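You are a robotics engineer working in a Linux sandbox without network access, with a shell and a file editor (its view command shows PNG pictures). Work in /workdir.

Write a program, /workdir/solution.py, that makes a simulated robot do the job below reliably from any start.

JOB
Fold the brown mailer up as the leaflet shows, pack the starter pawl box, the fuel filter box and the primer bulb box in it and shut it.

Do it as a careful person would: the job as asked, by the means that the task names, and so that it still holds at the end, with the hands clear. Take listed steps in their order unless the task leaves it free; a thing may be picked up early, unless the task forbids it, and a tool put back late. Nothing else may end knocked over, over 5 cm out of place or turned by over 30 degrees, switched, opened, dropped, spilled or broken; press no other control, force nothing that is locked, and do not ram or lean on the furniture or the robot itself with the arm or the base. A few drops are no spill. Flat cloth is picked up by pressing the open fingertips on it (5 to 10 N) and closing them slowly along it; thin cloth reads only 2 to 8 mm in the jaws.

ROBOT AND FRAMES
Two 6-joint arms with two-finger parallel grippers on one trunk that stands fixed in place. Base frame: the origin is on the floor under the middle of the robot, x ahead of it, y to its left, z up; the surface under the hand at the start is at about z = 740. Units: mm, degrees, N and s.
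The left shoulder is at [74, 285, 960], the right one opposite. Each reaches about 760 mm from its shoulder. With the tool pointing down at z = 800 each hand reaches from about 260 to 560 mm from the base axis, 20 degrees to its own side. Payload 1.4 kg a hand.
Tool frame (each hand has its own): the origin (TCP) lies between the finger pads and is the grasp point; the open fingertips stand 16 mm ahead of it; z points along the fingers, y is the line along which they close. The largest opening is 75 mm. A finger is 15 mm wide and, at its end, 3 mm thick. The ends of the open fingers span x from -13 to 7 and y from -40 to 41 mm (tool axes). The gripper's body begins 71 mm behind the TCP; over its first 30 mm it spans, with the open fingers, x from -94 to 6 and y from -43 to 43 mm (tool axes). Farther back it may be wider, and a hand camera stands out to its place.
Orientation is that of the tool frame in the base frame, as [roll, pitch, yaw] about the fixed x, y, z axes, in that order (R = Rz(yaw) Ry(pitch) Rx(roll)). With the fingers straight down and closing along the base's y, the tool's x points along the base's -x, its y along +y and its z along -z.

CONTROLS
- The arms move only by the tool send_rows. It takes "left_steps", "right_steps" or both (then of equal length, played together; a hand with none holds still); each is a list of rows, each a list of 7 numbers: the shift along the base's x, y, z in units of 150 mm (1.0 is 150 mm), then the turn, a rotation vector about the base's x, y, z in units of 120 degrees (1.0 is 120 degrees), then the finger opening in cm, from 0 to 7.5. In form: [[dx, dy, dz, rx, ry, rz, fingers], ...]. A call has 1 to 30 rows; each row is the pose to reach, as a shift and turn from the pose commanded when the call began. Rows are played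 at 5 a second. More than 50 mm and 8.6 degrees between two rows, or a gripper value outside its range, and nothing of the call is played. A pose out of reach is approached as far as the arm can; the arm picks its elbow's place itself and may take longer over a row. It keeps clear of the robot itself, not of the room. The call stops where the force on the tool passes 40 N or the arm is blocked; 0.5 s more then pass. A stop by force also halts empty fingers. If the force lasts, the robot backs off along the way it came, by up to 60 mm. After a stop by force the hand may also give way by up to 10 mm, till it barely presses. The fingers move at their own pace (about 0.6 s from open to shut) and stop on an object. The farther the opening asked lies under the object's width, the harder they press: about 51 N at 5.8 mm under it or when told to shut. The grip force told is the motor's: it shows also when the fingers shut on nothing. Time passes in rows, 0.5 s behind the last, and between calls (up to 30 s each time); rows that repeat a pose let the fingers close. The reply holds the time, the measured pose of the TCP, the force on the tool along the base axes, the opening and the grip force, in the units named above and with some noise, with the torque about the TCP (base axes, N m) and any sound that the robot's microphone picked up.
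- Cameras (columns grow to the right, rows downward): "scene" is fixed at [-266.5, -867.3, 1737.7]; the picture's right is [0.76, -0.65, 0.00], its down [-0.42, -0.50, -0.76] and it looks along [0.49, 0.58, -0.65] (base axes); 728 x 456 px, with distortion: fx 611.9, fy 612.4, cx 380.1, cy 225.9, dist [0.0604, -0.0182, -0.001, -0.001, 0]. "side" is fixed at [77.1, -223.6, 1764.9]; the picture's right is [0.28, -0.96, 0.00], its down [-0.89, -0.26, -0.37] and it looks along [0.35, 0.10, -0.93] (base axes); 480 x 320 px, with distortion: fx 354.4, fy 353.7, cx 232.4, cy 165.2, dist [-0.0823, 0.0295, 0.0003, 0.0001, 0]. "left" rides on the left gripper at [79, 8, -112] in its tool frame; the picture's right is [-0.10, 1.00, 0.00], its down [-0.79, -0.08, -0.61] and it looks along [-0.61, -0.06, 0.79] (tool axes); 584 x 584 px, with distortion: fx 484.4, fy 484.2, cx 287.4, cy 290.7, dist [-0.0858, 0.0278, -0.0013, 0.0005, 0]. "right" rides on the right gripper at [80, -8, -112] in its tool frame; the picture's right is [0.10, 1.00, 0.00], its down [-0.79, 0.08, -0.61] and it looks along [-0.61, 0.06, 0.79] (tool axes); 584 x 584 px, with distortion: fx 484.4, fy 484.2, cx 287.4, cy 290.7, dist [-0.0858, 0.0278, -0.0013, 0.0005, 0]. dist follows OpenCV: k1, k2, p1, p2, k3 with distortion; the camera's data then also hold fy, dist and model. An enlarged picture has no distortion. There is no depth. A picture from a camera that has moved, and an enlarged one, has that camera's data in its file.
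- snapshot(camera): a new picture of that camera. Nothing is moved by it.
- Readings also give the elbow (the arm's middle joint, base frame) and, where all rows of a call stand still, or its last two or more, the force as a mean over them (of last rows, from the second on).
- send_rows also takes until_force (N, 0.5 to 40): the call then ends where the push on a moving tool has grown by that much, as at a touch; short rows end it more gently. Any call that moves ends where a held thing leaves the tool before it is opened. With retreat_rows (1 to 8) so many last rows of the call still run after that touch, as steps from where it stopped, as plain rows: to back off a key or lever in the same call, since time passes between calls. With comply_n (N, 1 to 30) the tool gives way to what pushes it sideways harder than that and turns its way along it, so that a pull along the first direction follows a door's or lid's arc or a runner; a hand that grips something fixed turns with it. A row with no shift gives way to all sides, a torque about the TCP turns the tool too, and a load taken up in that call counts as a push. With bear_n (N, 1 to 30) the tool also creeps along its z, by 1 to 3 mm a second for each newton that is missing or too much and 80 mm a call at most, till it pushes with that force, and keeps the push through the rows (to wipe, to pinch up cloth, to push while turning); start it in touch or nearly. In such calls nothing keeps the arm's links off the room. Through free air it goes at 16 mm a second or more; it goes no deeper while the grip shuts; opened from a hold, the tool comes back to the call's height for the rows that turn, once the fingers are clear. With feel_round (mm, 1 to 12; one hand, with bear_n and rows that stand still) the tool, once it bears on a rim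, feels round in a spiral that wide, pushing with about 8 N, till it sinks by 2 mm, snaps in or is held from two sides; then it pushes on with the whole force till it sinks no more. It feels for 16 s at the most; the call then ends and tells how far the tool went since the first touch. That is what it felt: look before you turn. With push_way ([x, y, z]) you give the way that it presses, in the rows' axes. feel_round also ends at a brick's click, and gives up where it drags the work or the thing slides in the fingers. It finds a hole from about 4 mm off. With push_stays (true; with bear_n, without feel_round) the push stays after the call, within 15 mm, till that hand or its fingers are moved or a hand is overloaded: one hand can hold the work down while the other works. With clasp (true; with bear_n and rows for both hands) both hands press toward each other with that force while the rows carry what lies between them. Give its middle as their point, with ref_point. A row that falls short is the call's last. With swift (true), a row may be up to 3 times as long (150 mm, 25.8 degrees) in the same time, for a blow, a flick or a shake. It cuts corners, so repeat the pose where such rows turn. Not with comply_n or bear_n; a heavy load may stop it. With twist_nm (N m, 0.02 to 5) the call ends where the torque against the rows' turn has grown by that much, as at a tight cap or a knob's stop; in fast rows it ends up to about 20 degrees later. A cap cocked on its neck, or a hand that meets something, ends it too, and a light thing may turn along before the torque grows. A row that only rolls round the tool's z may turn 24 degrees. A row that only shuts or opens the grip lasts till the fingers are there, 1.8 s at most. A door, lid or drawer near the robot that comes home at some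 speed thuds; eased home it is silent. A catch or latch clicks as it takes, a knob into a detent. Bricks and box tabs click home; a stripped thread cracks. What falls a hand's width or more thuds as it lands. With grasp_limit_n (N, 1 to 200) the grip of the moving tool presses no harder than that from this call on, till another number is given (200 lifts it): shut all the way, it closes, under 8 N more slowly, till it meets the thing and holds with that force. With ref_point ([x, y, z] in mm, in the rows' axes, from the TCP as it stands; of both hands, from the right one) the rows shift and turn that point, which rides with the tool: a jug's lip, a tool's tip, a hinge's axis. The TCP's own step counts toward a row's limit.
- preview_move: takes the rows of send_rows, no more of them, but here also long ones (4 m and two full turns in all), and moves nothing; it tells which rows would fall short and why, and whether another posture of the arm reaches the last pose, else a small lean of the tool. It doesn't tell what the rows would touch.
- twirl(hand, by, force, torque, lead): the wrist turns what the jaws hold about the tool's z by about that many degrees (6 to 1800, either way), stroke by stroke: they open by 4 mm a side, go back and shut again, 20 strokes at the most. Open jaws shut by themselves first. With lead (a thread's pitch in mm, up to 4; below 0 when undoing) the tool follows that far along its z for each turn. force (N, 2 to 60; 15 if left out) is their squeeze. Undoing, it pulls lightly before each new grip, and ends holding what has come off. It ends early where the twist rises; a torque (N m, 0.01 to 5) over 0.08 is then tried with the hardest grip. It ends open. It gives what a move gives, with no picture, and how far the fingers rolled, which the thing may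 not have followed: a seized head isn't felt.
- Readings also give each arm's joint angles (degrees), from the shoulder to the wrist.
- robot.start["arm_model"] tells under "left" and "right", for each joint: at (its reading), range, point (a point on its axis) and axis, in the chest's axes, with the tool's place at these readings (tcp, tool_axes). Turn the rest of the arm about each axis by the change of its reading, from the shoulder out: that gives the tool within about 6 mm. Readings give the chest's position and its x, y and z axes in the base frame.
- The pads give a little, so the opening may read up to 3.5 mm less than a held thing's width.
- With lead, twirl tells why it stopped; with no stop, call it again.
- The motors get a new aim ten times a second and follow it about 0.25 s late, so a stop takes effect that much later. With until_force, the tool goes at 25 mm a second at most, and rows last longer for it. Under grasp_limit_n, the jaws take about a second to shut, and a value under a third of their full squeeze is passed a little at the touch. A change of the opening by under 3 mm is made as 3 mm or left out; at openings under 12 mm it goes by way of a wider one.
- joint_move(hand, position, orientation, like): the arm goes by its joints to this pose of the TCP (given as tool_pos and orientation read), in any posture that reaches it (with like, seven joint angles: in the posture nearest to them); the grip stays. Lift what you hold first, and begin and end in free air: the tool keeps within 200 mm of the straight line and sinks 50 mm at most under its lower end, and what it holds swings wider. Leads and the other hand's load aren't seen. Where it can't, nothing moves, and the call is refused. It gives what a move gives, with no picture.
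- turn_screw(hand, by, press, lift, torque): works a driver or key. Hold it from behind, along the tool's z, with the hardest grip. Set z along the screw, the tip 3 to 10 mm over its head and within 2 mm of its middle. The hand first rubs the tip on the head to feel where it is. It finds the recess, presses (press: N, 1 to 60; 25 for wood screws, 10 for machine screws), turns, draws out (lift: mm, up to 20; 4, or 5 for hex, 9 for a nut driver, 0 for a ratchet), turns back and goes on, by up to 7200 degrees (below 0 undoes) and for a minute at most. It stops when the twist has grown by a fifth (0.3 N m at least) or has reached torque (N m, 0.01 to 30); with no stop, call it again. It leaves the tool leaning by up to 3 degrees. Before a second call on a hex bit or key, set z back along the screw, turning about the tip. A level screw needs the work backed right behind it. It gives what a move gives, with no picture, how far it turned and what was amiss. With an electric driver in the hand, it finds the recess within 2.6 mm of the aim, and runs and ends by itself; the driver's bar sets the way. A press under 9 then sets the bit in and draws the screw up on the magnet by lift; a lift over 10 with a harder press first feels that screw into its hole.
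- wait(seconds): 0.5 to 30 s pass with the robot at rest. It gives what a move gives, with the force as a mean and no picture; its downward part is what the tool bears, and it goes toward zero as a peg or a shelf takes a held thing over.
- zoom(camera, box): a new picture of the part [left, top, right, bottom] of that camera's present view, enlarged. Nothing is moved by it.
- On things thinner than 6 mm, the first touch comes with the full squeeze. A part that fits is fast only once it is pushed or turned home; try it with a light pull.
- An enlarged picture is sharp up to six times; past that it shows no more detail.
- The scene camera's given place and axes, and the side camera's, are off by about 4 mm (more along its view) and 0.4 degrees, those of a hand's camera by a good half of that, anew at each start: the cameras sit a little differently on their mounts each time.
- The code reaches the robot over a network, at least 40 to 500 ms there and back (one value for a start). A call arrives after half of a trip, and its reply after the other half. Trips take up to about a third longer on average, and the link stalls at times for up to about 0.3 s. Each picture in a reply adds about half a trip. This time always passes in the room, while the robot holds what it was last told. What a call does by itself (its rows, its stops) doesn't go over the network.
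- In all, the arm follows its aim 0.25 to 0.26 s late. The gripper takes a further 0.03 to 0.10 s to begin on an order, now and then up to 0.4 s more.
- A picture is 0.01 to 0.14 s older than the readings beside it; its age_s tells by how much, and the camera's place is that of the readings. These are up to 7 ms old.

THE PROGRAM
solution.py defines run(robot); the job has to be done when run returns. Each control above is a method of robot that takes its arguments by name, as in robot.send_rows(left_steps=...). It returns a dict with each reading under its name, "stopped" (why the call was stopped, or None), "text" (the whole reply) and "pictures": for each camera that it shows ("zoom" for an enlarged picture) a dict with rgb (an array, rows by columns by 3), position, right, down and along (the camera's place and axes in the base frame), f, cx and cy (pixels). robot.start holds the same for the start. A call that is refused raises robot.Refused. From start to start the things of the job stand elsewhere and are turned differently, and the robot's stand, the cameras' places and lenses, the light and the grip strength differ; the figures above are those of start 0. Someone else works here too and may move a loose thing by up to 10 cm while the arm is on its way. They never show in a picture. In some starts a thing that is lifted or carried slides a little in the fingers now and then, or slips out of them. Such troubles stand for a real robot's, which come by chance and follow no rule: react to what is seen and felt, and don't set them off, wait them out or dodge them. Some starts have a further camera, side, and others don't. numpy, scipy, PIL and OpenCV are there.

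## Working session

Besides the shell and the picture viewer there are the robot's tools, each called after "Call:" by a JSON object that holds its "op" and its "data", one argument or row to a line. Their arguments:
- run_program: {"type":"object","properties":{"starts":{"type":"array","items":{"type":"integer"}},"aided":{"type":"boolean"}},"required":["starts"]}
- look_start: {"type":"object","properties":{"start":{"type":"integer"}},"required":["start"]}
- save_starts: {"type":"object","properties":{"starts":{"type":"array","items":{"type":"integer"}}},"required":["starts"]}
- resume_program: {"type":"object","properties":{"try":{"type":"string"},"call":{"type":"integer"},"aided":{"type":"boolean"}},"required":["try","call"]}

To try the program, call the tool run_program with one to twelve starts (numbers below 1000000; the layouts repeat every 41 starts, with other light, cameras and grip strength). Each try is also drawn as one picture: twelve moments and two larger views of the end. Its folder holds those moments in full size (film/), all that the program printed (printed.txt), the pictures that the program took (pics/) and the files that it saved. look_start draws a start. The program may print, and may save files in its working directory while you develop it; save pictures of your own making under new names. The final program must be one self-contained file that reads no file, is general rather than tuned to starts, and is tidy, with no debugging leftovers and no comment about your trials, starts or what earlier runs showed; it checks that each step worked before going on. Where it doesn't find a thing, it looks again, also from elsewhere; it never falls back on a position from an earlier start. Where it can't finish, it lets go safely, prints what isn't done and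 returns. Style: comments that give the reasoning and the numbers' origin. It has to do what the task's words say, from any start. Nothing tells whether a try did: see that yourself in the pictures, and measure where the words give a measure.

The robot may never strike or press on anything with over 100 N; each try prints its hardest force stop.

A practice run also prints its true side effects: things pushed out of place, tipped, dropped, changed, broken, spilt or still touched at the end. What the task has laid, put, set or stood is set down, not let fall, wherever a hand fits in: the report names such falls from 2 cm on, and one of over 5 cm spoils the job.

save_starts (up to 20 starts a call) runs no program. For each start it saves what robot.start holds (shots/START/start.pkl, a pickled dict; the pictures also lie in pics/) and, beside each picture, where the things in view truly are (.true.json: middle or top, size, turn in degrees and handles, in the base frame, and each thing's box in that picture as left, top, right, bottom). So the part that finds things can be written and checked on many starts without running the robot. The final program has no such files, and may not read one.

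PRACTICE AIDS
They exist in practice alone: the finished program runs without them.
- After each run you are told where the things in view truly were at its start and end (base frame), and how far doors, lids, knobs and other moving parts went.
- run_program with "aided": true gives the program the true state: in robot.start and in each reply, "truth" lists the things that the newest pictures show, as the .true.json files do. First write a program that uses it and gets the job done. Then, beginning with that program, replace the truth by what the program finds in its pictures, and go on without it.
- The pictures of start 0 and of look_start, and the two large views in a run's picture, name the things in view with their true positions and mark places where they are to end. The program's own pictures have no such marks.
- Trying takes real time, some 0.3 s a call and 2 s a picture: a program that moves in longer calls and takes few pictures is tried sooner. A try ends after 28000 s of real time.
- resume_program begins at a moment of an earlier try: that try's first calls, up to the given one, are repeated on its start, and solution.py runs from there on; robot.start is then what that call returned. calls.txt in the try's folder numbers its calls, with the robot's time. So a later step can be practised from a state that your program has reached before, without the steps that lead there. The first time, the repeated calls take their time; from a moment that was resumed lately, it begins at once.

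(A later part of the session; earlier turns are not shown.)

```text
truly, parts that move: brown mailer front wall turns from 90 (shut) to 0 (open) degrees: 0 at the start, -0.1 to 148.4 on the way, 89.3 at the end; brown mailer left front ear turns from 90 (shut) to 0 (open) degrees: -0 at the start, -27.8 to 166.3 on the way, 89.5 at the end; brown mailer left inner wall turns from 90 (shut) to 0 (open) degrees: 0 at the start, 0 to 111.1 on the way, 85.8 at the end; brown mailer left wall top turns from 90 (shut) to 0 (open) degrees: 0 at the start, 0 to 99.3 on the way, 93.5 at the end; brown mailer left back ear turns from 90 (shut) to 0 (open) degrees: 0 at the start, -21 to 154.3 on the way, 89.5 at the end; brown mailer left outer wall turns from 90 (shut) to 0 (open) degrees: -0 at the start, -0 to 90.4 on the way, 89.6 at the end; brown mailer right front ear turns from 90 (shut) to 0 (open) degrees: -0 at the start, -27.8 to 170 on the way, 89.5 at the end; brown mailer left lid wing turns from 90 (shut) to 0 (open) degrees: 0 at the start, 0 to 166.8 on the way, 90.2 at the end
The mailer is folded, packed and shut.

start 149: the program ran to its end; ended at 948 s after 550 calls; force stops 0; side effects: none; picture: runs/105_start149/film.png
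truly, at the start (base frame, mm): brown mailer middle [413.0, 51.0, 741.0], turned -138.0 degrees; starter pawl box middle [355.0, 261.0, 751.0], turned 170.0 degrees; brown mailer inside top [416.0, 48.0, 743.0], turned -138.0 degrees; fuel filter box middle [674.0, 373.0, 752.0], turned -7.0 degrees; primer bulb box middle [376.0, -422.0, 750.0], turned -6.0 degrees; brown mailer right wall top middle [290.0, -59.0, 741.0], turned to 0.0 degrees (shut 90.0, open 0.0); brown mailer right outer wall middle [316.0, -36.0, 741.0], turned to -0.0 degrees (shut 90.0, open 0.0); brown mailer right back ear middle [382.0, -93.0, 741.0], turned to 0.0 degrees (shut 90.0, open 0.0); brown mailer right inner wall middle [265.0, -82.0, 741.0], turned to 0.0 degrees (shut 90.0, open 0.0); brown mailer right front ear middle [266.0, 35.0, 741.0], turned to -0.0 degrees (shut 90.0, open 0.0); brown mailer right lid wing middle [448.0, -152.0, 741.0], turned to 0.0 degrees (shut 90.0, open 0.0); brown mailer front wall middle [354.0, 117.0, 741.0], turned to 0.0 degrees (shut 90.0, open 0.0); brown mailer back wall middle [472.0, -14.0, 741.0], turned to -0.0 degrees (shut 90.0, open 0.0); brown mailer left front ear middle [444.0, 196.0, 741.0], turned to -0.0 degrees (shut 90.0, open 0.0); brown mailer lid middle [530.0, -78.0, 741.0], turned to -0.0 degrees (shut 90.0, open 0.0); brown mailer left outer wall middle [509.0, 138.0, 741.0], turned to -0.0 degrees (shut 90.0, open 0.0)
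truly, at the end (base frame, mm): brown mailer middle [397.0, -11.0, 741.0], turned -91.0 degrees; starter pawl box middle [406.0, 47.0, 754.0], turned 178.0 degrees; brown mailer inside top [401.0, -11.0, 743.0], turned -91.0 degrees; fuel filter box middle [405.0, 2.0, 755.0], turned -1.0 degrees; primer bulb box middle [403.0, -66.0, 753.0], turned 0.0 degrees; brown mailer right wall top middle [395.0, -106.0, 804.0], turned to 92.8 degrees (shut 90.0, open 0.0); brown mailer left wall top middle [399.0, 84.0, 805.0], turned to 89.0 degrees (shut 90.0, open 0.0); brown mailer right lid wing middle [396.0, -98.0, 779.0], turned to 89.2 degrees (shut 90.0, open 0.0); brown mailer right outer wall middle [395.0, -109.0, 773.0], turned to 89.6 degrees (shut 90.0, open 0.0); brown mailer right front ear middle [363.0, -105.0, 772.0], turned to 89.5 degrees (shut 90.0, open 0.0); brown mailer right inner wall middle [395.0, -102.0, 773.0], turned to 86.5 degrees (shut 90.0, open 0.0); brown mailer left outer wall middle [399.0, 88.0, 773.0], turned to 89.6 degrees (shut 90.0, open 0.0); brown mailer left lid wing middle [400.0, 76.0, 779.0], turned to 89.1 degrees (shut 90.0, open 0.0); brown mailer left front ear middle [367.0, 85.0, 772.0], turned to 89.5 degrees (shut 90.0, open 0.0); brown mailer left inner wall middle [399.0, 80.0, 774.0], turned to 90.3 degrees (shut 90.0, open 0.0); brown mailer right back ear middle [425.0, -107.0, 771.0], turned to 89.5 degrees (shut 90.0, open 0.0)
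truly, parts that move: brown mailer right wall top turns from 90 (shut) to 0 (open) degrees: 0 at the start, 0 to 94.6 on the way, 92.8 at the end; brown mailer right outer wall turns from 90 (shut) to 0 (open) degrees: -0 at the start, -0 to 90.4 on the way, 89.6 at the end; brown mailer right back ear turns from 90 (shut) to 0 (open) degrees: 0 at the start, -22.4 to 150.7 on the way, 89.5 at the end; brown mailer right inner wall turns from 90 (shut) to 0 (open) degrees: 0 at the start, 0 to 110.7 on the way, 86.5 at the end; brown mailer right front ear turns from 90 (shut) to 0 (open) degrees: -0 at the start, -30.1 to 169.9 on the way, 89.5 at the end; brown mailer right lid wing turns from 90 (shut) to 0 (open) degrees: 0 at the start, 0 to 165.4 on the way, 89.2 at the end; brown mailer front wall turns from 90 (shut) to 0 (open) degrees: 0 at the start, 0 to 149 on the way, 89.3 at the end; brown mailer back wall turns from 90 (shut) to 0 (open) degrees: -0 at the start, -0 to 145.9 on the way, 91 at the end
The mailer is folded, packed and shut.

start 150: the program ran to its end; ended at 662 s after 322 calls; force stops 0; side effects: order left inner is still touched; picture: runs/105_start150/film.png
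truly, at the start (base frame, mm): brown mailer middle [454.0, -288.0, 741.0], turned 66.0 degrees; starter pawl box middle [329.0, 135.0, 751.0], turned -26.0 degrees; brown mailer inside top [451.0, -287.0, 743.0], turned 66.0 degrees; fuel filter box middle [461.0, 219.0, 752.0], turned -126.0 degrees; primer bulb box middle [577.0, -501.0, 750.0], turned 122.0 degrees; brown mailer back wall middle [374.0, -253.0, 741.0], turned to -0.0 degrees (shut 90.0, open 0.0); brown mailer left back ear middle [327.0, -364.0, 741.0], turned to 0.0 degrees (shut 90.0, open 0.0); brown mailer lid middle [295.0, -219.0, 741.0], turned to -0.0 degrees (shut 90.0, open 0.0); brown mailer left outer wall middle [402.0, -408.0, 741.0], turned to -0.0 degrees (shut 90.0, open 0.0); brown mailer left lid wing middle [250.0, -319.0, 741.0], turned to 0.0 degrees (shut 90.0, open 0.0); brown mailer left wall top middle [388.0, -440.0, 741.0], turned to 0.0 degrees (shut 90.0, open 0.0); brown mailer right back ear middle [423.0, -144.0, 741.0], turned to 0.0 degrees (shut 90.0, open 0.0); brown mailer front wall middle [535.0, -324.0, 741.0], turned to 0.0 degrees (shut 90.0, open 0.0); brown mailer right lid wing middle [338.0, -117.0, 741.0], turned to 0.0 degrees (shut 90.0, open 0.0); brown mailer left inner wall middle [375.0, -471.0, 741.0], turned to 0.0 degrees (shut 90.0, open 0.0); brown mailer left front ear middle [486.0, -433.0, 741.0], turned to -0.0 degrees (shut 90.0, open 0.0)
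truly, at the end (base frame, mm): brown mailer middle [353.0, -228.0, 770.0], turned -6.0 degrees; starter pawl box middle [629.0, 239.0, 751.0], turned 34.0 degrees; brown mailer inside top [353.0, -224.0, 769.0], turned -6.0 degrees; fuel filter box middle [568.0, 348.0, 752.0], turned 145.0 degrees; primer bulb box middle [577.0, -501.0, 750.0], turned 122.0 degrees; brown mailer front wall middle [348.0, -281.0, 829.0], turned to 54.2 degrees (shut 90.0, open 0.0); brown mailer right front ear middle [467.0, -292.0, 828.0], turned to -0.0 degrees (shut 90.0, open 0.0); brown mailer left front ear middle [228.0, -268.0, 828.0], turned to 0.2 degrees (shut 90.0, open 0.0); brown mailer lid middle [368.0, -73.0, 792.0], turned to 0.2 degrees (shut 90.0, open 0.0); brown mailer back wall middle [361.0, -151.0, 755.0], turned to 54.5 degrees (shut 90.0, open 0.0); brown mailer right outer wall middle [482.0, -241.0, 770.0], turned to 0.1 degrees (shut 90.0, open 0.0); brown mailer tuck flap middle [376.0, 1.0, 827.0], turned to -0.3 degrees (shut 90.0, open 0.0); brown mailer left outer wall middle [223.0, -216.0, 770.0], turned to -0.3 degrees (shut 90.0, open 0.0); brown mailer right lid wing middle [478.0, -84.0, 792.0], turned to 1.3 degrees (shut 90.0, open 0.0); brown mailer left lid wing middle [259.0, -62.0, 792.0], turned to 0.9 degrees (shut 90.0, open 0.0); brown mailer right wall top middle [517.0, -245.0, 770.0], turned to -0.0 degrees (shut 90.0, open 0.0)
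truly, parts that move: brown mailer back wall turns from 90 (shut) to 0 (open) degrees: -0 at the start, -0 to 124.9 on the way, 54.5 at the end; brown mailer left back ear turns from 90 (shut) to 0 (open) degrees: 0 at the start, 0 to 1.2 on the way, 0.5 at the end; brown mailer lid turns from 90 (shut) to 0 (open) degrees: -0 at the start, -10.6 to 21.6 on the way, 0.2 at the end; brown mailer left outer wall turns from 90 (shut) to 0 (open) degrees: -0 at the start, -0.5 to 2.4 on the way, -0.3 at the end; brown mailer left lid wing turns from 90 (shut) to 0 (open) degrees: 0 at the start, 0 to 1 on the way, 0.9 at the end; brown mailer left wall top turns from 90 (shut) to 0 (open) degrees: 0 at the start, -1.7 to 0.1 on the way, -1.5 at the end; brown mailer right back ear turns from 90 (shut) to 0 (open) degrees: 0 at the start, 0 to 0.1 on the way, 0.1 at the end; brown mailer front wall turns from 90 (shut) to 0 (open) degrees: 0 at the start, 0 to 108.6 on the way, 54.2 at the end
While raising the front and back walls: the front flap stands at 59 degrees.
While raising the front and back walls: the mailer has been moved.
While raising the front and back walls: the back flap stands at 56 degrees.
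While raising the front and back walls: the back flap stands at 57 degrees.
While raising the front and back walls: the back flap stands at 31 degrees.
Not done: raising the front and back walls; folding in the left ears; folding in the right ears; folding the right side wall; folding the left side wall; packing the starter pawl box; packing the fuel filter box; packing the primer bulb box; bending the lid's right wing; bending the lid's left wing; shutting the lid

start 151: the program ran to its end; ended at 1034 s after 560 calls; force stops 0; side effects: none; picture: runs/105_start151/film.png
truly, at the start (base frame, mm): brown mailer middle [441.0, -163.0, 741.0], turned -83.0 degrees; starter pawl box middle [514.0, 80.0, 751.0], turned 106.0 degrees; brown mailer inside top [445.0, -163.0, 743.0], turned -83.0 degrees; fuel filter box middle [642.0, 49.0, 752.0], turned 28.0 degrees; primer bulb box middle [411.0, -485.0, 750.0], turned 43.0 degrees; brown mailer left inner wall middle [415.0, 34.0, 741.0], turned to 0.0 degrees (shut 90.0, open 0.0); brown mailer left wall top middle [420.0, 0.0, 741.0], turned to 0.0 degrees (shut 90.0, open 0.0); brown mailer left front ear middle [340.0, -55.0, 741.0], turned to -0.0 degrees (shut 90.0, open 0.0); brown mailer left outer wall middle [424.0, -34.0, 741.0], turned to -0.0 degrees (shut 90.0, open 0.0); brown mailer right front ear middle [370.0, -293.0, 741.0], turned to -0.0 degrees (shut 90.0, open 0.0); brown mailer front wall middle [354.0, -174.0, 741.0], turned to 0.0 degrees (shut 90.0, open 0.0); brown mailer left back ear middle [512.0, -33.0, 741.0], turned to 0.0 degrees (shut 90.0, open 0.0); brown mailer right outer wall middle [458.0, -292.0, 741.0], turned to -0.0 degrees (shut 90.0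, open 0.0); brown mailer right wall top middle [462.0, -327.0, 741.0], turned to 0.0 degrees (shut 90.0, open 0.0); brown mailer right inner wall middle [466.0, -361.0, 741.0], turned to 0.0 degrees (shut 90.0, open 0.0); brown mailer left lid wing middle [600.0, -32.0, 741.0], turned to 0.0 degrees (shut 90.0, open 0.0)
truly, at the end (base frame, mm): brown mailer middle [359.0, -4.0, 741.0], turned -89.0 degrees; starter pawl box middle [368.0, 57.0, 754.0], turned -179.0 degrees; brown mailer inside top [363.0, -4.0, 743.0], turned -89.0 degrees; fuel filter box middle [371.0, 10.0, 755.0], turned 1.0 degrees; primer bulb box middle [368.0, -54.0, 753.0], turned 0.0 degrees; brown mailer right wall top middle [360.0, -99.0, 804.0], turned to 91.8 degrees (shut 90.0, open 0.0); brown mailer left wall top middle [358.0, 92.0, 804.0], turned to 93.1 degrees (shut 90.0, open 0.0); brown mailer right lid wing middle [360.0, -91.0, 780.0], turned to 89.0 degrees (shut 90.0, open 0.0); brown mailer right outer wall middle [360.0, -102.0, 773.0], turned to 89.6 degrees (shut 90.0, open 0.0); brown mailer left lid wing middle [358.0, 84.0, 780.0], turned to 89.0 degrees (shut 90.0, open 0.0); brown mailer right inner wall middle [360.0, -95.0, 773.0], turned to 87.6 degrees (shut 90.0, open 0.0); brown mailer left outer wall middle [358.0, 95.0, 773.0], turned to 89.6 degrees (shut 90.0, open 0.0); brown mailer right back ear middle [390.0, -98.0, 771.0], turned to 89.5 degrees (shut 90.0, open 0.0); brown mailer left inner wall middle [358.0, 88.0, 773.0], turned to 86.3 degrees (shut 90.0, open 0.0); brown mailer left front ear middle [326.0, 91.0, 772.0], turned to 89.5 degrees (shut 90.0, open 0.0); brown mailer left back ear middle [389.0, 92.0, 771.0], turned to 89.5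 degrees (shut 90.0, open 0.0)
truly, parts that move: brown mailer left inner wall turns from 90 (shut) to 0 (open) degrees: 0 at the start, 0 to 107.8 on the way, 86.3 at the end; brown mailer left wall top turns from 90 (shut) to 0 (open) degrees: 0 at the start, 0 to 99.1 on the way, 93.1 at the end; brown mailer left front ear turns from 90 (shut) to 0 (open) degrees: -0 at the start, -34.4 to 163.4 on the way, 89.5 at the end; brown mailer left outer wall turns from 90 (shut) to 0 (open) degrees: -0 at the start, -0 to 90.4 on the way, 89.6 at the end; brown mailer right front ear turns from 90 (shut) to 0 (open) degrees: -0 at the start, -34.4 to 169.3 on the way, 89.5 at the end; brown mailer front wall turns from 90 (shut) to 0 (open) degrees: 0 at the start, 0 to 150 on the way, 89.3 at the end; brown mailer left back ear turns from 90 (shut) to 0 (open) degrees: 0 at the start, -25.3 to 153.8 on the way, 89.5 at the end; brown mailer right outer wall turns from 90 (shut) to 0 (open) degrees: -0 at the start, -0 to 90.4 on the way, 89.6 at the end
The mailer is folded, packed and shut.

start 152: the program ran to its end; ended at 914 s after 550 calls; force stops 0; side effects: none; picture: runs/105_start152/film.png
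truly, at the start (base frame, mm): brown mailer middle [388.0, -85.0, 741.0], turned 6.0 degrees; starter pawl box middle [334.0, 337.0, 751.0], turned 101.0 degrees; brown mailer inside top [387.0, -81.0, 743.0], turned 6.0 degrees; fuel filter box middle [262.0, 252.0, 752.0], turned 99.0 degrees; primer bulb box middle [285.0, -299.0, 750.0], turned -114.0 degrees; brown mailer lid middle [370.0, 89.0, 741.0], turned to -0.0 degrees (shut 90.0, open 0.0); brown mailer left outer wall middle [258.0, -98.0, 741.0], turned to -0.0 degrees (shut 90.0, open 0.0); brown mailer left lid wing middle [260.0, 78.0, 741.0], turned to 0.0 degrees (shut 90.0, open 0.0); brown mailer tuck flap middle [361.0, 171.0, 741.0], turned to -0.0 degrees (shut 90.0, open 0.0); brown mailer left front ear middle [277.0, -183.0, 741.0], turned to -0.0 degrees (shut 90.0, open 0.0); brown mailer left wall top middle [223.0, -101.0, 741.0], turned to -0.0 degrees (shut 90.0, open 0.0); brown mailer front wall middle [396.0, -172.0, 741.0], turned to 0.0 degrees (shut 90.0, open 0.0); brown mailer left back ear middle [259.0, -10.0, 741.0], turned to 0.0 degrees (shut 90.0, open 0.0); brown mailer back wall middle [379.0, 3.0, 741.0], turned to -0.0 degrees (shut 90.0, open 0.0); brown mailer left inner wall middle [189.0, -105.0, 741.0], turned to 0.0 degrees (shut 90.0, open 0.0); brown mailer right lid wing middle [480.0, 101.0, 741.0], turned to 0.0 degrees (shut 90.0, open 0.0)
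truly, at the end (base frame, mm): brown mailer middle [390.0, -6.0, 741.0], turned -90.0 degrees; starter pawl box middle [396.0, 53.0, 754.0], turned -179.0 degrees; brown mailer inside top [394.0, -6.0, 743.0], turned -90.0 degrees; fuel filter box middle [393.0, 4.0, 755.0], turned 180.0 degrees; brown mailer right wall top middle [391.0, -101.0, 804.0], turned to 93.5 degrees (shut 90.0, open 0.0); brown mailer left wall top middle [389.0, 89.0, 804.0], turned to 93.6 degrees (shut 90.0, open 0.0); brown mailer right lid wing middle [392.0, -93.0, 779.0], turned to 89.0 degrees (shut 90.0, open 0.0); brown mailer right outer wall middle [391.0, -104.0, 773.0], turned to 89.6 degrees (shut 90.0, open 0.0); brown mailer left lid wing middle [390.0, 81.0, 779.0], turned to 89.0 degrees (shut 90.0, open 0.0); brown mailer left outer wall middle [389.0, 93.0, 773.0], turned to 89.6 degrees (shut 90.0, open 0.0); brown mailer left front ear middle [357.0, 89.0, 772.0], turned to 89.5 degrees (shut 90.0, open 0.0); brown mailer right inner wall middle [391.0, -97.0, 773.0], turned to 85.8 degrees (shut 90.0, open 0.0); brown mailer left inner wall middle [389.0, 85.0, 773.0], turned to 85.7 degrees (shut 90.0, open 0.0); brown mailer left back ear middle [420.0, 89.0, 771.0], turned to 89.5 degrees (shut 90.0, open 0.0); brown mailer right back ear middle [421.0, -101.0, 771.0], turned to 89.5 degrees (shut 90.0, open 0.0); brown mailer lid middle [390.0, -6.0, 802.0], turned to 91.5 degrees (shut 90.0, open 0.0)
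truly, parts that move: brown mailer lid turns from 90 (shut) to 0 (open) degrees: -0 at the start, -14.6 to 91.5 on the way, 91.5 at the end; brown mailer left outer wall turns from 90 (shut) to 0 (open) degrees: -0 at the start, -0 to 90.4 on the way, 89.6 at the end; brown mailer left lid wing turns from 90 (shut) to 0 (open) degrees: 0 at the start, 0 to 165.9 on the way, 89 at the end; brown mailer tuck flap turns from 90 (shut) to 0 (open) degrees: -0 at the start, -1.4 to 124.4 on the way, 88.1 at the end; brown mailer left front ear turns from 90 (shut) to 0 (open) degrees: -0 at the start, -30.5 to 169.4 on the way, 89.5 at the end; brown mailer left wall top turns from 90 (shut) to 0 (open) degrees: -0 at the start, -0 to 99.3 on the way, 93.6 at the end; brown mailer front wall turns from 90 (shut) to 0 (open) degrees: 0 at the start, 0 to 149.1 on the way, 89.3 at the end; brown mailer left back ear turns from 90 (shut) to 0 (open) degrees: 0 at the start, -24.8 to 155.4 on the way, 89.5 at the end
The mailer is folded, packed and shut.

start 153: the program ran to its end; ended at 1222 s after 571 calls; force stops 0; side effects: none; picture: runs/105_start153/film.png
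truly, at the start (base frame, mm): brown mailer middle [523.0, -58.0, 741.0], turned 107.0 degrees; starter pawl box middle [351.0, 315.0, 751.0], turned -104.0 degrees; brown mailer inside top [519.0, -59.0, 743.0], turned 107.0 degrees; fuel filter box middle [284.0, 201.0, 752.0], turned -139.0 degrees; primer bulb box middle [348.0, -373.0, 750.0], turned -155.0 degrees; brown mailer tuck flap middle [277.0, -133.0, 741.0], turned to -0.0 degrees (shut 90.0, open 0.0); brown mailer lid middle [356.0, -109.0, 741.0], turned to -0.0 degrees (shut 90.0, open 0.0); brown mailer left lid wing middle [388.0, -214.0, 741.0], turned to 0.0 degrees (shut 90.0, open 0.0); brown mailer right lid wing middle [324.0, -4.0, 741.0], turned to 0.0 degrees (shut 90.0, open 0.0); brown mailer right back ear middle [405.0, 32.0, 741.0], turned to 0.0 degrees (shut 90.0, open 0.0); brown mailer back wall middle [439.0, -84.0, 741.0], turned to -0.0 degrees (shut 90.0, open 0.0); brown mailer right inner wall middle [465.0, 133.0, 741.0], turned to 0.0 degrees (shut 90.0, open 0.0); brown mailer right wall top middle [475.0, 100.0, 741.0], turned to 0.0 degrees (shut 90.0, open 0.0); brown mailer right outer wall middle [485.0, 67.0, 741.0], turned to -0.0 degrees (shut 90.0, open 0.0); brown mailer left back ear middle [476.0, -198.0, 741.0], turned to 0.0 degrees (shut 90.0, open 0.0); brown mailer left outer wall middle [561.0, -182.0, 741.0], turned to -0.0 degrees (shut 90.0, open 0.0)
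truly, at the end (base frame, mm): brown mailer middle [390.0, 2.0, 741.0], turned -91.0 degrees; starter pawl box middle [398.0, 62.0, 754.0], turned 178.0 degrees; fuel filter box middle [398.0, 15.0, 755.0], turned 178.0 degrees; primer bulb box middle [396.0, -52.0, 753.0], turned 179.0 degrees; brown mailer left wall top middle [392.0, 97.0, 804.0], turned to 93.6 degrees (shut 90.0, open 0.0); brown mailer right wall top middle [387.0, -94.0, 804.0], turned to 93.5 degrees (shut 90.0, open 0.0); brown mailer left lid wing middle [393.0, 89.0, 779.0], turned to 89.0 degrees (shut 90.0, open 0.0); brown mailer left outer wall middle [392.0, 100.0, 773.0], turned to 89.6 degrees (shut 90.0, open 0.0); brown mailer left front ear middle [360.0, 97.0, 772.0], turned to 89.5 degrees (shut 90.0, open 0.0); brown mailer left inner wall middle [392.0, 93.0, 773.0], turned to 85.7 degrees (shut 90.0, open 0.0); brown mailer right lid wing middle [389.0, -86.0, 779.0], turned to 89.8 degrees (shut 90.0, open 0.0); brown mailer right outer wall middle [387.0, -97.0, 773.0], turned to 89.6 degrees (shut 90.0, open 0.0); brown mailer right front ear middle [356.0, -93.0, 772.0], turned to 89.5 degrees (shut 90.0, open 0.0); brown mailer right inner wall middle [388.0, -90.0, 773.0], turned to 85.8 degrees (shut 90.0, open 0.0); brown mailer left back ear middle [423.0, 96.0, 771.0], turned to 89.5 degrees (shut 90.0, open 0.0); brown mailer lid middle [390.0, 2.0, 802.0], turned to 91.4 degrees (shut 90.0, open 0.0)
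truly, parts that move: brown mailer tuck flap turns from 90 (shut) to 0 (open) degrees: -0 at the start, -1.4 to 122 on the way, 88.2 at the end; brown mailer lid turns from 90 (shut) to 0 (open) degrees: -0 at the start, -15.7 to 91.4 on the way, 91.4 at the end; brown mailer left lid wing turns from 90 (shut) to 0 (open) degrees: 0 at the start, 0 to 165.1 on the way, 89 at the end; brown mailer right lid wing turns from 90 (shut) to 0 (open) degrees: 0 at the start, 0 to 165.5 on the way, 89.8 at the end; brown mailer right back ear turns from 90 (shut) to 0 (open) degrees: 0 at the start, -24.2 to 149.9 on the way, 89.5 at the end; brown mailer back wall turns from 90 (shut) to 0 (open) degrees: -0 at the start, -0.1 to 146.4 on the way, 91 at the end; brown mailer right inner wall turns from 90 (shut) to 0 (open) degrees: 0 at the start, 0 to 111.8 on the way, 85.8 at the end; brown mailer right wall top turns from 90 (shut) to 0 (open) degrees: 0 at the start, 0 to 98.1 on the way, 93.5 at the end
The mailer is folded, packed and shut.

start 113: the program ran to its end; ended at 1094 s after 555 calls; force stops 0; side effects: none; picture: runs/105_start113/film.png
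truly, at the start (base frame, mm): brown mailer middle [442.0, -111.0, 741.0], turned 127.0 degrees; starter pawl box middle [330.0, 317.0, 751.0], turned 117.0 degrees; brown mailer inside top [439.0, -113.0, 743.0], turned 127.0 degrees; fuel filter box middle [446.0, 154.0, 752.0], turned -170.0 degrees; primer bulb box middle [309.0, -405.0, 750.0], turned -125.0 degrees; brown mailer back wall middle [371.0, -164.0, 741.0], turned to -0.0 degrees (shut 90.0, open 0.0); brown mailer right inner wall middle [322.0, 49.0, 741.0], turned to 0.0 degrees (shut 90.0, open 0.0); brown mailer right wall top middle [343.0, 21.0, 741.0], turned to 0.0 degrees (shut 90.0, open 0.0); brown mailer lid middle [302.0, -215.0, 741.0], turned to -0.0 degrees (shut 90.0, open 0.0); brown mailer right outer wall middle [364.0, -7.0, 741.0], turned to -0.0 degrees (shut 90.0, open 0.0); brown mailer right back ear middle [301.0, -67.0, 741.0], turned to 0.0 degrees (shut 90.0, open 0.0); brown mailer right front ear middle [439.0, 37.0, 741.0], turned to -0.0 degrees (shut 90.0, open 0.0); brown mailer right lid wing middle [236.0, -127.0, 741.0], turned to 0.0 degrees (shut 90.0, open 0.0); brown mailer left back ear middle [445.0, -258.0, 741.0], turned to 0.0 degrees (shut 90.0, open 0.0); brown mailer left lid wing middle [368.0, -304.0, 741.0], turned to 0.0 degrees (shut 90.0, open 0.0); brown mailer tuck flap middle [236.0, -265.0, 741.0], turned to -0.0 degrees (shut 90.0, open 0.0)
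truly, at the end (base frame, mm): brown mailer middle [392.0, -4.0, 741.0], turned -93.0 degrees; starter pawl box middle [403.0, 56.0, 754.0], turned 178.0 degrees; brown mailer inside top [396.0, -4.0, 743.0], turned -93.0 degrees; fuel filter box middle [403.0, 4.0, 755.0], turned 177.0 degrees; primer bulb box middle [407.0, -55.0, 753.0], turned -3.0 degrees; brown mailer right wall top middle [387.0, -99.0, 804.0], turned to 93.6 degrees (shut 90.0, open 0.0); brown mailer left wall top middle [397.0, 91.0, 804.0], turned to 93.6 degrees (shut 90.0, open 0.0); brown mailer right lid wing middle [389.0, -91.0, 779.0], turned to 90.7 degrees (shut 90.0, open 0.0); brown mailer right outer wall middle [387.0, -102.0, 773.0], turned to 89.6 degrees (shut 90.0, open 0.0); brown mailer right front ear middle [356.0, -97.0, 772.0], turned to 89.5 degrees (shut 90.0, open 0.0); brown mailer left lid wing middle [398.0, 83.0, 779.0], turned to 89.0 degrees (shut 90.0, open 0.0); brown mailer left outer wall middle [397.0, 94.0, 773.0], turned to 89.6 degrees (shut 90.0, open 0.0); brown mailer left front ear middle [365.0, 93.0, 772.0], turned to 89.5 degrees (shut 90.0, open 0.0); brown mailer right inner wall middle [388.0, -95.0, 773.0], turned to 85.8 degrees (shut 90.0, open 0.0); brown mailer left inner wall middle [397.0, 87.0, 773.0], turned to 85.7 degrees (shut 90.0, open 0.0); brown mailer right back ear middle [418.0, -100.0, 771.0], turned to 89.5 degrees (shut 90.0, open 0.0)
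truly, parts that move: brown mailer back wall turns from 90 (shut) to 0 (open) degrees: -0 at the start, -0 to 145.9 on the way, 91 at the end; brown mailer right inner wall turns from 90 (shut) to 0 (open) degrees: 0 at the start, 0 to 110.9 on the way, 85.8 at the end; brown mailer right wall top turns from 90 (shut) to 0 (open) degrees: 0 at the start, 0 to 97.7 on the way, 93.6 at the end; brown mailer lid turns from 90 (shut) to 0 (open) degrees: -0 at the start, -16.7 to 91.4 on the way, 91.4 at the end; brown mailer right outer wall turns from 90 (shut) to 0 (open) degrees: -0 at the start, -0 to 90.4 on the way, 89.6 at the end; brown mailer right back ear turns from 90 (shut) to 0 (open) degrees: 0 at the start, -22.6 to 152.5 on the way, 89.5 at the end; brown mailer right front ear turns from 90 (shut) to 0 (open) degrees: -0 at the start, -27.8 to 171.3 on the way, 89.5 at the end; brown mailer right lid wing turns from 90 (shut) to 0 (open) degrees: 0 at the start, 0 to 167.3 on the way, 90.7 at the end
The mailer is folded, packed and shut.

start 182: the program ran to its end; ended at 980 s after 576 calls; force stops 0; side effects: none; picture: runs/105_start182/film.png
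truly, at the start (base frame, mm): brown mailer middle [348.0, -12.0, 741.0], turned -135.0 degrees; starter pawl box middle [457.0, 363.0, 751.0], turned 74.0 degrees; brown mailer inside top [351.0, -15.0, 743.0], turned -135.0 degrees; fuel filter box middle [422.0, 223.0, 752.0], turned 72.0 degrees; primer bulb box middle [389.0, -325.0, 750.0], turned 36.0 degrees; brown mailer right back ear middle [326.0, -158.0, 741.0], turned to 0.0 degrees (shut 90.0, open 0.0); brown mailer right outer wall middle [257.0, -104.0, 741.0], turned to -0.0 degrees (shut 90.0, open 0.0); brown mailer right wall top middle [232.0, -129.0, 741.0], turned to 0.0 degrees (shut 90.0, open 0.0); brown mailer right inner wall middle [208.0, -154.0, 741.0], turned to 0.0 degrees (shut 90.0, open 0.0); brown mailer back wall middle [411.0, -74.0, 741.0], turned to -0.0 degrees (shut 90.0, open 0.0); brown mailer right lid wing middle [395.0, -213.0, 741.0], turned to 0.0 degrees (shut 90.0, open 0.0); brown mailer left front ear middle [371.0, 134.0, 741.0], turned to -0.0 degrees (shut 90.0, open 0.0); brown mailer front wall middle [286.0, 50.0, 741.0], turned to 0.0 degrees (shut 90.0, open 0.0); brown mailer right front ear middle [202.0, -36.0, 741.0], turned to -0.0 degrees (shut 90.0, open 0.0); brown mailer lid middle [472.0, -134.0, 741.0], turned to -0.0 degrees (shut 90.0, open 0.0); brown mailer left outer wall middle [439.0, 81.0, 741.0], turned to -0.0 degrees (shut 90.0, open 0.0)
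truly, at the end (base frame, mm): brown mailer middle [400.0, -7.0, 741.0], turned -91.0 degrees; starter pawl box middle [408.0, 49.0, 754.0], turned -3.0 degrees; brown mailer inside top [404.0, -7.0, 743.0], turned -91.0 degrees; fuel filter box middle [410.0, 3.0, 755.0], turned 178.0 degrees; primer bulb box middle [409.0, -61.0, 753.0], turned 0.0 degrees; brown mailer right wall top middle [399.0, -102.0, 804.0], turned to 92.1 degrees (shut 90.0, open 0.0); brown mailer left wall top middle [402.0, 88.0, 804.0], turned to 93.6 degrees (shut 90.0, open 0.0); brown mailer right lid wing middle [400.0, -94.0, 779.0], turned to 89.0 degrees (shut 90.0, open 0.0); brown mailer right outer wall middle [399.0, -105.0, 773.0], turned to 89.6 degrees (shut 90.0, open 0.0); brown mailer right front ear middle [367.0, -101.0, 772.0], turned to 89.5 degrees (shut 90.0, open 0.0); brown mailer left lid wing middle [403.0, 81.0, 779.0], turned to 89.0 degrees (shut 90.0, open 0.0); brown mailer left outer wall middle [402.0, 92.0, 773.0], turned to 89.6 degrees (shut 90.0, open 0.0); brown mailer left front ear middle [370.0, 89.0, 772.0], turned to 89.5 degrees (shut 90.0, open 0.0); brown mailer right inner wall middle [399.0, -98.0, 773.0], turned to 87.3 degrees (shut 90.0, open 0.0); brown mailer left inner wall middle [402.0, 85.0, 773.0], turned to 85.7 degrees (shut 90.0, open 0.0); brown mailer right back ear middle [430.0, -102.0, 771.0], turned to 89.5 degrees (shut 90.0, open 0.0)
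truly, parts that move: brown mailer right back ear turns from 90 (shut) to 0 (open) degrees: 0 at the start, -18.6 to 150.7 on the way, 89.5 at the end; brown mailer right outer wall turns from 90 (shut) to 0 (open) degrees: -0 at the start, -0 to 90.4 on the way, 89.6 at the end; brown mailer right wall top turns from 90 (shut) to 0 (open) degrees: 0 at the start, 0 to 93.2 on the way, 92.1 at the end; brown mailer right inner wall turns from 90 (shut) to 0 (open) degrees: 0 at the start, 0 to 112.3 on the way, 87.3 at the end; brown mailer back wall turns from 90 (shut) to 0 (open) degrees: -0 at the start, -0 to 144.5 on the way, 91 at the end; brown mailer right lid wing turns from 90 (shut) to 0 (open) degrees: 0 at the start, 0 to 165.9 on the way, 89 at the end; brown mailer left front ear turns from 90 (shut) to 0 (open) degrees: -0 at the start, -31 to 171.8 on the way, 89.5 at the end; brown mailer front wall turns from 90 (shut) to 0 (open) degrees: 0 at the start, 0 to 149.2 on the way, 89.3 at the end
While raising the front and back walls: the back flap stands at 2 degrees.
The mailer is folded, packed and shut.
```

```bash
cd /workdir; ls runs | tail -15; ls runs/105_start146 runs/105_start146/pics | head -80; cat runs/105_start146/printed.txt | tail -30; cat runs/105_start150/printed.txt | tail -30
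```

```text
104_start136
104_start141
104_start31
104_start64
104_start72
105_start113
105_start146
105_start147
105_start148
105_start149
105_start150
105_start151
105_start152
105_start153
105_start182
runs/105_start146:
calls.txt
film
film.png
pics
printed.txt
solution.py

runs/105_start146/pics:
000_left.json
000_left.png
000_right.json
000_right.png
000_scene.json
000_scene.png
000_side.json
000_side.png
005_left.json
005_left.png
006_right.json
006_right.png
008_left.json
008_left.png
009_right.json
009_right.png
012_left.json
012_left.png
013_right.json
013_right.png
015_left.json
015_left.png
016_right.json
016_right.png
019_left.json
019_left.png
020_right.json
020_right.png
022_left.json
022_left.png
023_right.json
023_right.png
024_scene.json
024_scene.png
027_left.json
027_left.png
029_left.json
029_left.png
032_left.json
032_left.png
035_left.json
035_left.png
038_left.json
038_left.png
040_left.json
040_left.png
043_left.json
043_left.png
047_right.json
047_right.png
049_right.json
049_right.png
052_right.json
052_right.png
054_right.json
054_right.png
057_right.json
057_right.png
059_right.json
059_right.png
062_right.json
062_right.png
067_right.json
067_right.png
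089_left.json
089_left.png
106_left.json
106_left.png
124_left.json
124_left.png
125_right.json
The mailer is folded, packed and shut.
While raising the front and back walls: the front flap stands at 59 degrees.
While raising the front and back walls: the mailer has been moved.
While raising the front and back walls: the back flap stands at 56 degrees.
While raising the front and back walls: the back flap stands at 57 degrees.
While raising the front and back walls: the back flap stands at 31 degrees.
Not done: raising the front and back walls; folding in the left ears; folding in the right ears; folding the right side wall; folding the left side wall; packing the starter pawl box; packing the fuel filter box; packing the primer bulb box; bending the lid's right wing; bending the lid's left wing; shutting the lid
```

```bash
cd /workdir; wc -l src/*; cat src/k_run.py
```

```text
   220 src/a_geo.py
   265 src/b_rig.py
   101 src/c_card.py
   258 src/d_cam.py
   218 src/e_box.py
   272 src/f_job.py
   102 src/fa_plan.py
   358 src/g_fold.py
   132 src/h_lid.py
   266 src/i_pack.py
   156 src/k_run.py
  2348 total

    # ------------------------------------------------------------ the leaflet's steps, each begun from what is seen

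    def expect(self, flap, least, most=180):
        if not least <= self.mailer.angles[flap] <= most:
            raise Trouble(f"the {flap} flap stands at {self.mailer.angles[flap]:.0f} degrees")

    def look(self):
        self.park(*HANDS)
        return self.observe(*self.flaps)

    def prepare(self):
        self.take_stock()
        self.plan()

    def stand_walls(self):
        self.flaps = "front", "back", "lid"
        if self.mailer.angles["front"] < 20:
            self.lay_across()
        elif self.wall_ease(self.mailer) < 4:
            self.carry(self.route(self.mailer, self.stage)[0])
            self.look()
        for wall, action in (("front", self.raise_front), ("back", self.raise_back)):
            if self.mailer.angles[wall] < 50:
                action()
                self.look()
                self.expect(wall, 50)
        self.squeeze_walls()
        self.look()
        self.expect("front", 68)
        self.expect("back", 68)

    def bring_round(self):
        for _ in range(5):
            off = self.station.place() - self.mailer.place()
            if abs(off[0]) < 13 and abs(off[1]) < 18 and abs(wrap(off[2])) < 4:
                return
            self.carry(self.route(self.mailer, self.station)[0])
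            self.look()
        raise Trouble("the mailer could not be turned to the robot")

    def fold_ears(self, name):
        ears = {wall: wall + "ear" + TAGS[name] for wall in ("back", "front")}
        self.flaps = "front", "back", "lid", *ears.values()
        self.bring_round()
        self.hold_wall(partner(name))
        for wall, ear in ears.items():
            if self.mailer.angles[ear] < 60:
                self.fold_ear(name, wall)
        self.park(name)
        self.let_go(partner(name), 40)
        self.look()
        for ear in ears.values():
            self.expect(ear, 50)

    def fold_side(self, name):
        other, (outer, top, inner) = partner(name), (part + TAGS[name] for part in ("outer", "top", "inner"))
        self.flaps = "front", "back", "lid", outer, top, inner
        self.bring_round()
        self.hold_wall(other)
        if self.mailer.angles[outer] < 80:
            self.rig.heard.clear()
        self.stand_back(name)
        self.roll_side(name)
        self.lock_side(name)
        self.park(name)
        self.let_go(other, 40)
        self.look()
        self.expect(outer, 80)
        if not self.clicked():
            raise Trouble("the tabs have not clicked")
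        self.mailer.angles.update({outer: 90, top: 90, inner: 90})

    def fill(self, key):
        self.flaps = "back", "lid"
        self.pack(key)

    def bend_wing(self, name):
        wing = "wing" + TAGS[name]
        self.flaps = "lid", wing
        self.bring_round()
        self.hold_wall(partner(name))
        self.fold_wing(name)
        self.park(name)
        self.let_go(partner(name), 40)
        self.look()
        self.expect(wing, 75)

    def shut(self):
        self.flaps = "back", "lid", "tuck"
        if self.mailer.angles["lid"] > 70:
            self.travel("left", self.lid_pressing("left", 55))
            self.press_lid("left")
        else:
            self.bring_round()
            self.hold_wall("right", True)
            if self.mailer.angles["tuck"] < 35:
                self.fold_tuck("left")
            self.catch_tuck("left")
            self.let_go("right", 30)
            self.park("right")
            self.close_lid("left")
        self.look()
        self.expect("lid", 70)

    def withdraw(self, name):
        """Let go of the card and draw the hand back along its fingers, or upward where it cannot go that way."""
        arm = self.rig.arms[name]
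        P, R = arm.pose()
        ways = [P - far * R[:, 2] + rise * UP for rise in (0, 40) for far in (70, 40)] + [P + 50 * UP]
        out = max(ways, key=lambda way: min(self.ease(name, [(way, R)]), 3))
        self.rig.move(**{name: [Step(P, R), Step(opening=min(OPEN, arm.gap + 22 * (arm.gap > .8))), Step(), Step(), Step(out)]})

    def recover(self):
        """After a mishap: put a held box back, get both hands clear, the higher one first, and see how things stand."""
        if self.bench is None:
            return
        for name, arm in sorted(self.rig.arms.items(), key=lambda item: -item[1].pose()[0][2]):
            if arm.holding and self.still_holds(name):
                self.rig.move(**{name: Step(arm.step.P * [1, 1, 0] + (BENCH + 115) * UP)})
                self.set_down(name, *arm.holding[1:])
            elif np.linalg.norm(arm.step.P - self.rest(name).P) > 30:
                self.withdraw(name)
        self.look()

    def stages(self):
        return [("finding the mailer and the boxes", self.prepare),
                ("raising the front and back walls", self.stand_walls),
                *((f"folding in the {name} ears", partial(self.fold_ears, name)) for name in HANDS),
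                *((f"folding the {name} side wall", partial(self.fold_side, name)) for name in HANDS[::-1]),
                *((f"packing the {key}", partial(self.fill, key)) for key in PARTS),
                *((f"bending the lid's {name} wing", partial(self.bend_wing, name)) for name in HANDS[::-1]),
                ("shutting the lid", self.shut)]

    def attempt(self, what, stage, tries=5):
        """Do a stage; after a mishap, get clear and begin it again. A refused call or a failed fit is a mishap like any other."""
        for k in range(tries):
            try:
                if k:
                    self.recover()
                stage()
                return True
            except Exception as trouble:
                print(f"While {what}: {trouble}.")
        return False


def run(robot):
    job = Job(robot)
    stages = job.stages()
    for k, (what, stage) in enumerate(stages):
        if not job.attempt(what, stage):
            job.attempt("letting go", job.recover, 2)
            print("Not done:", "; ".join(what for what, _ in stages[k:]))
            return
    print("The mailer is folded, packed and shut.")
```

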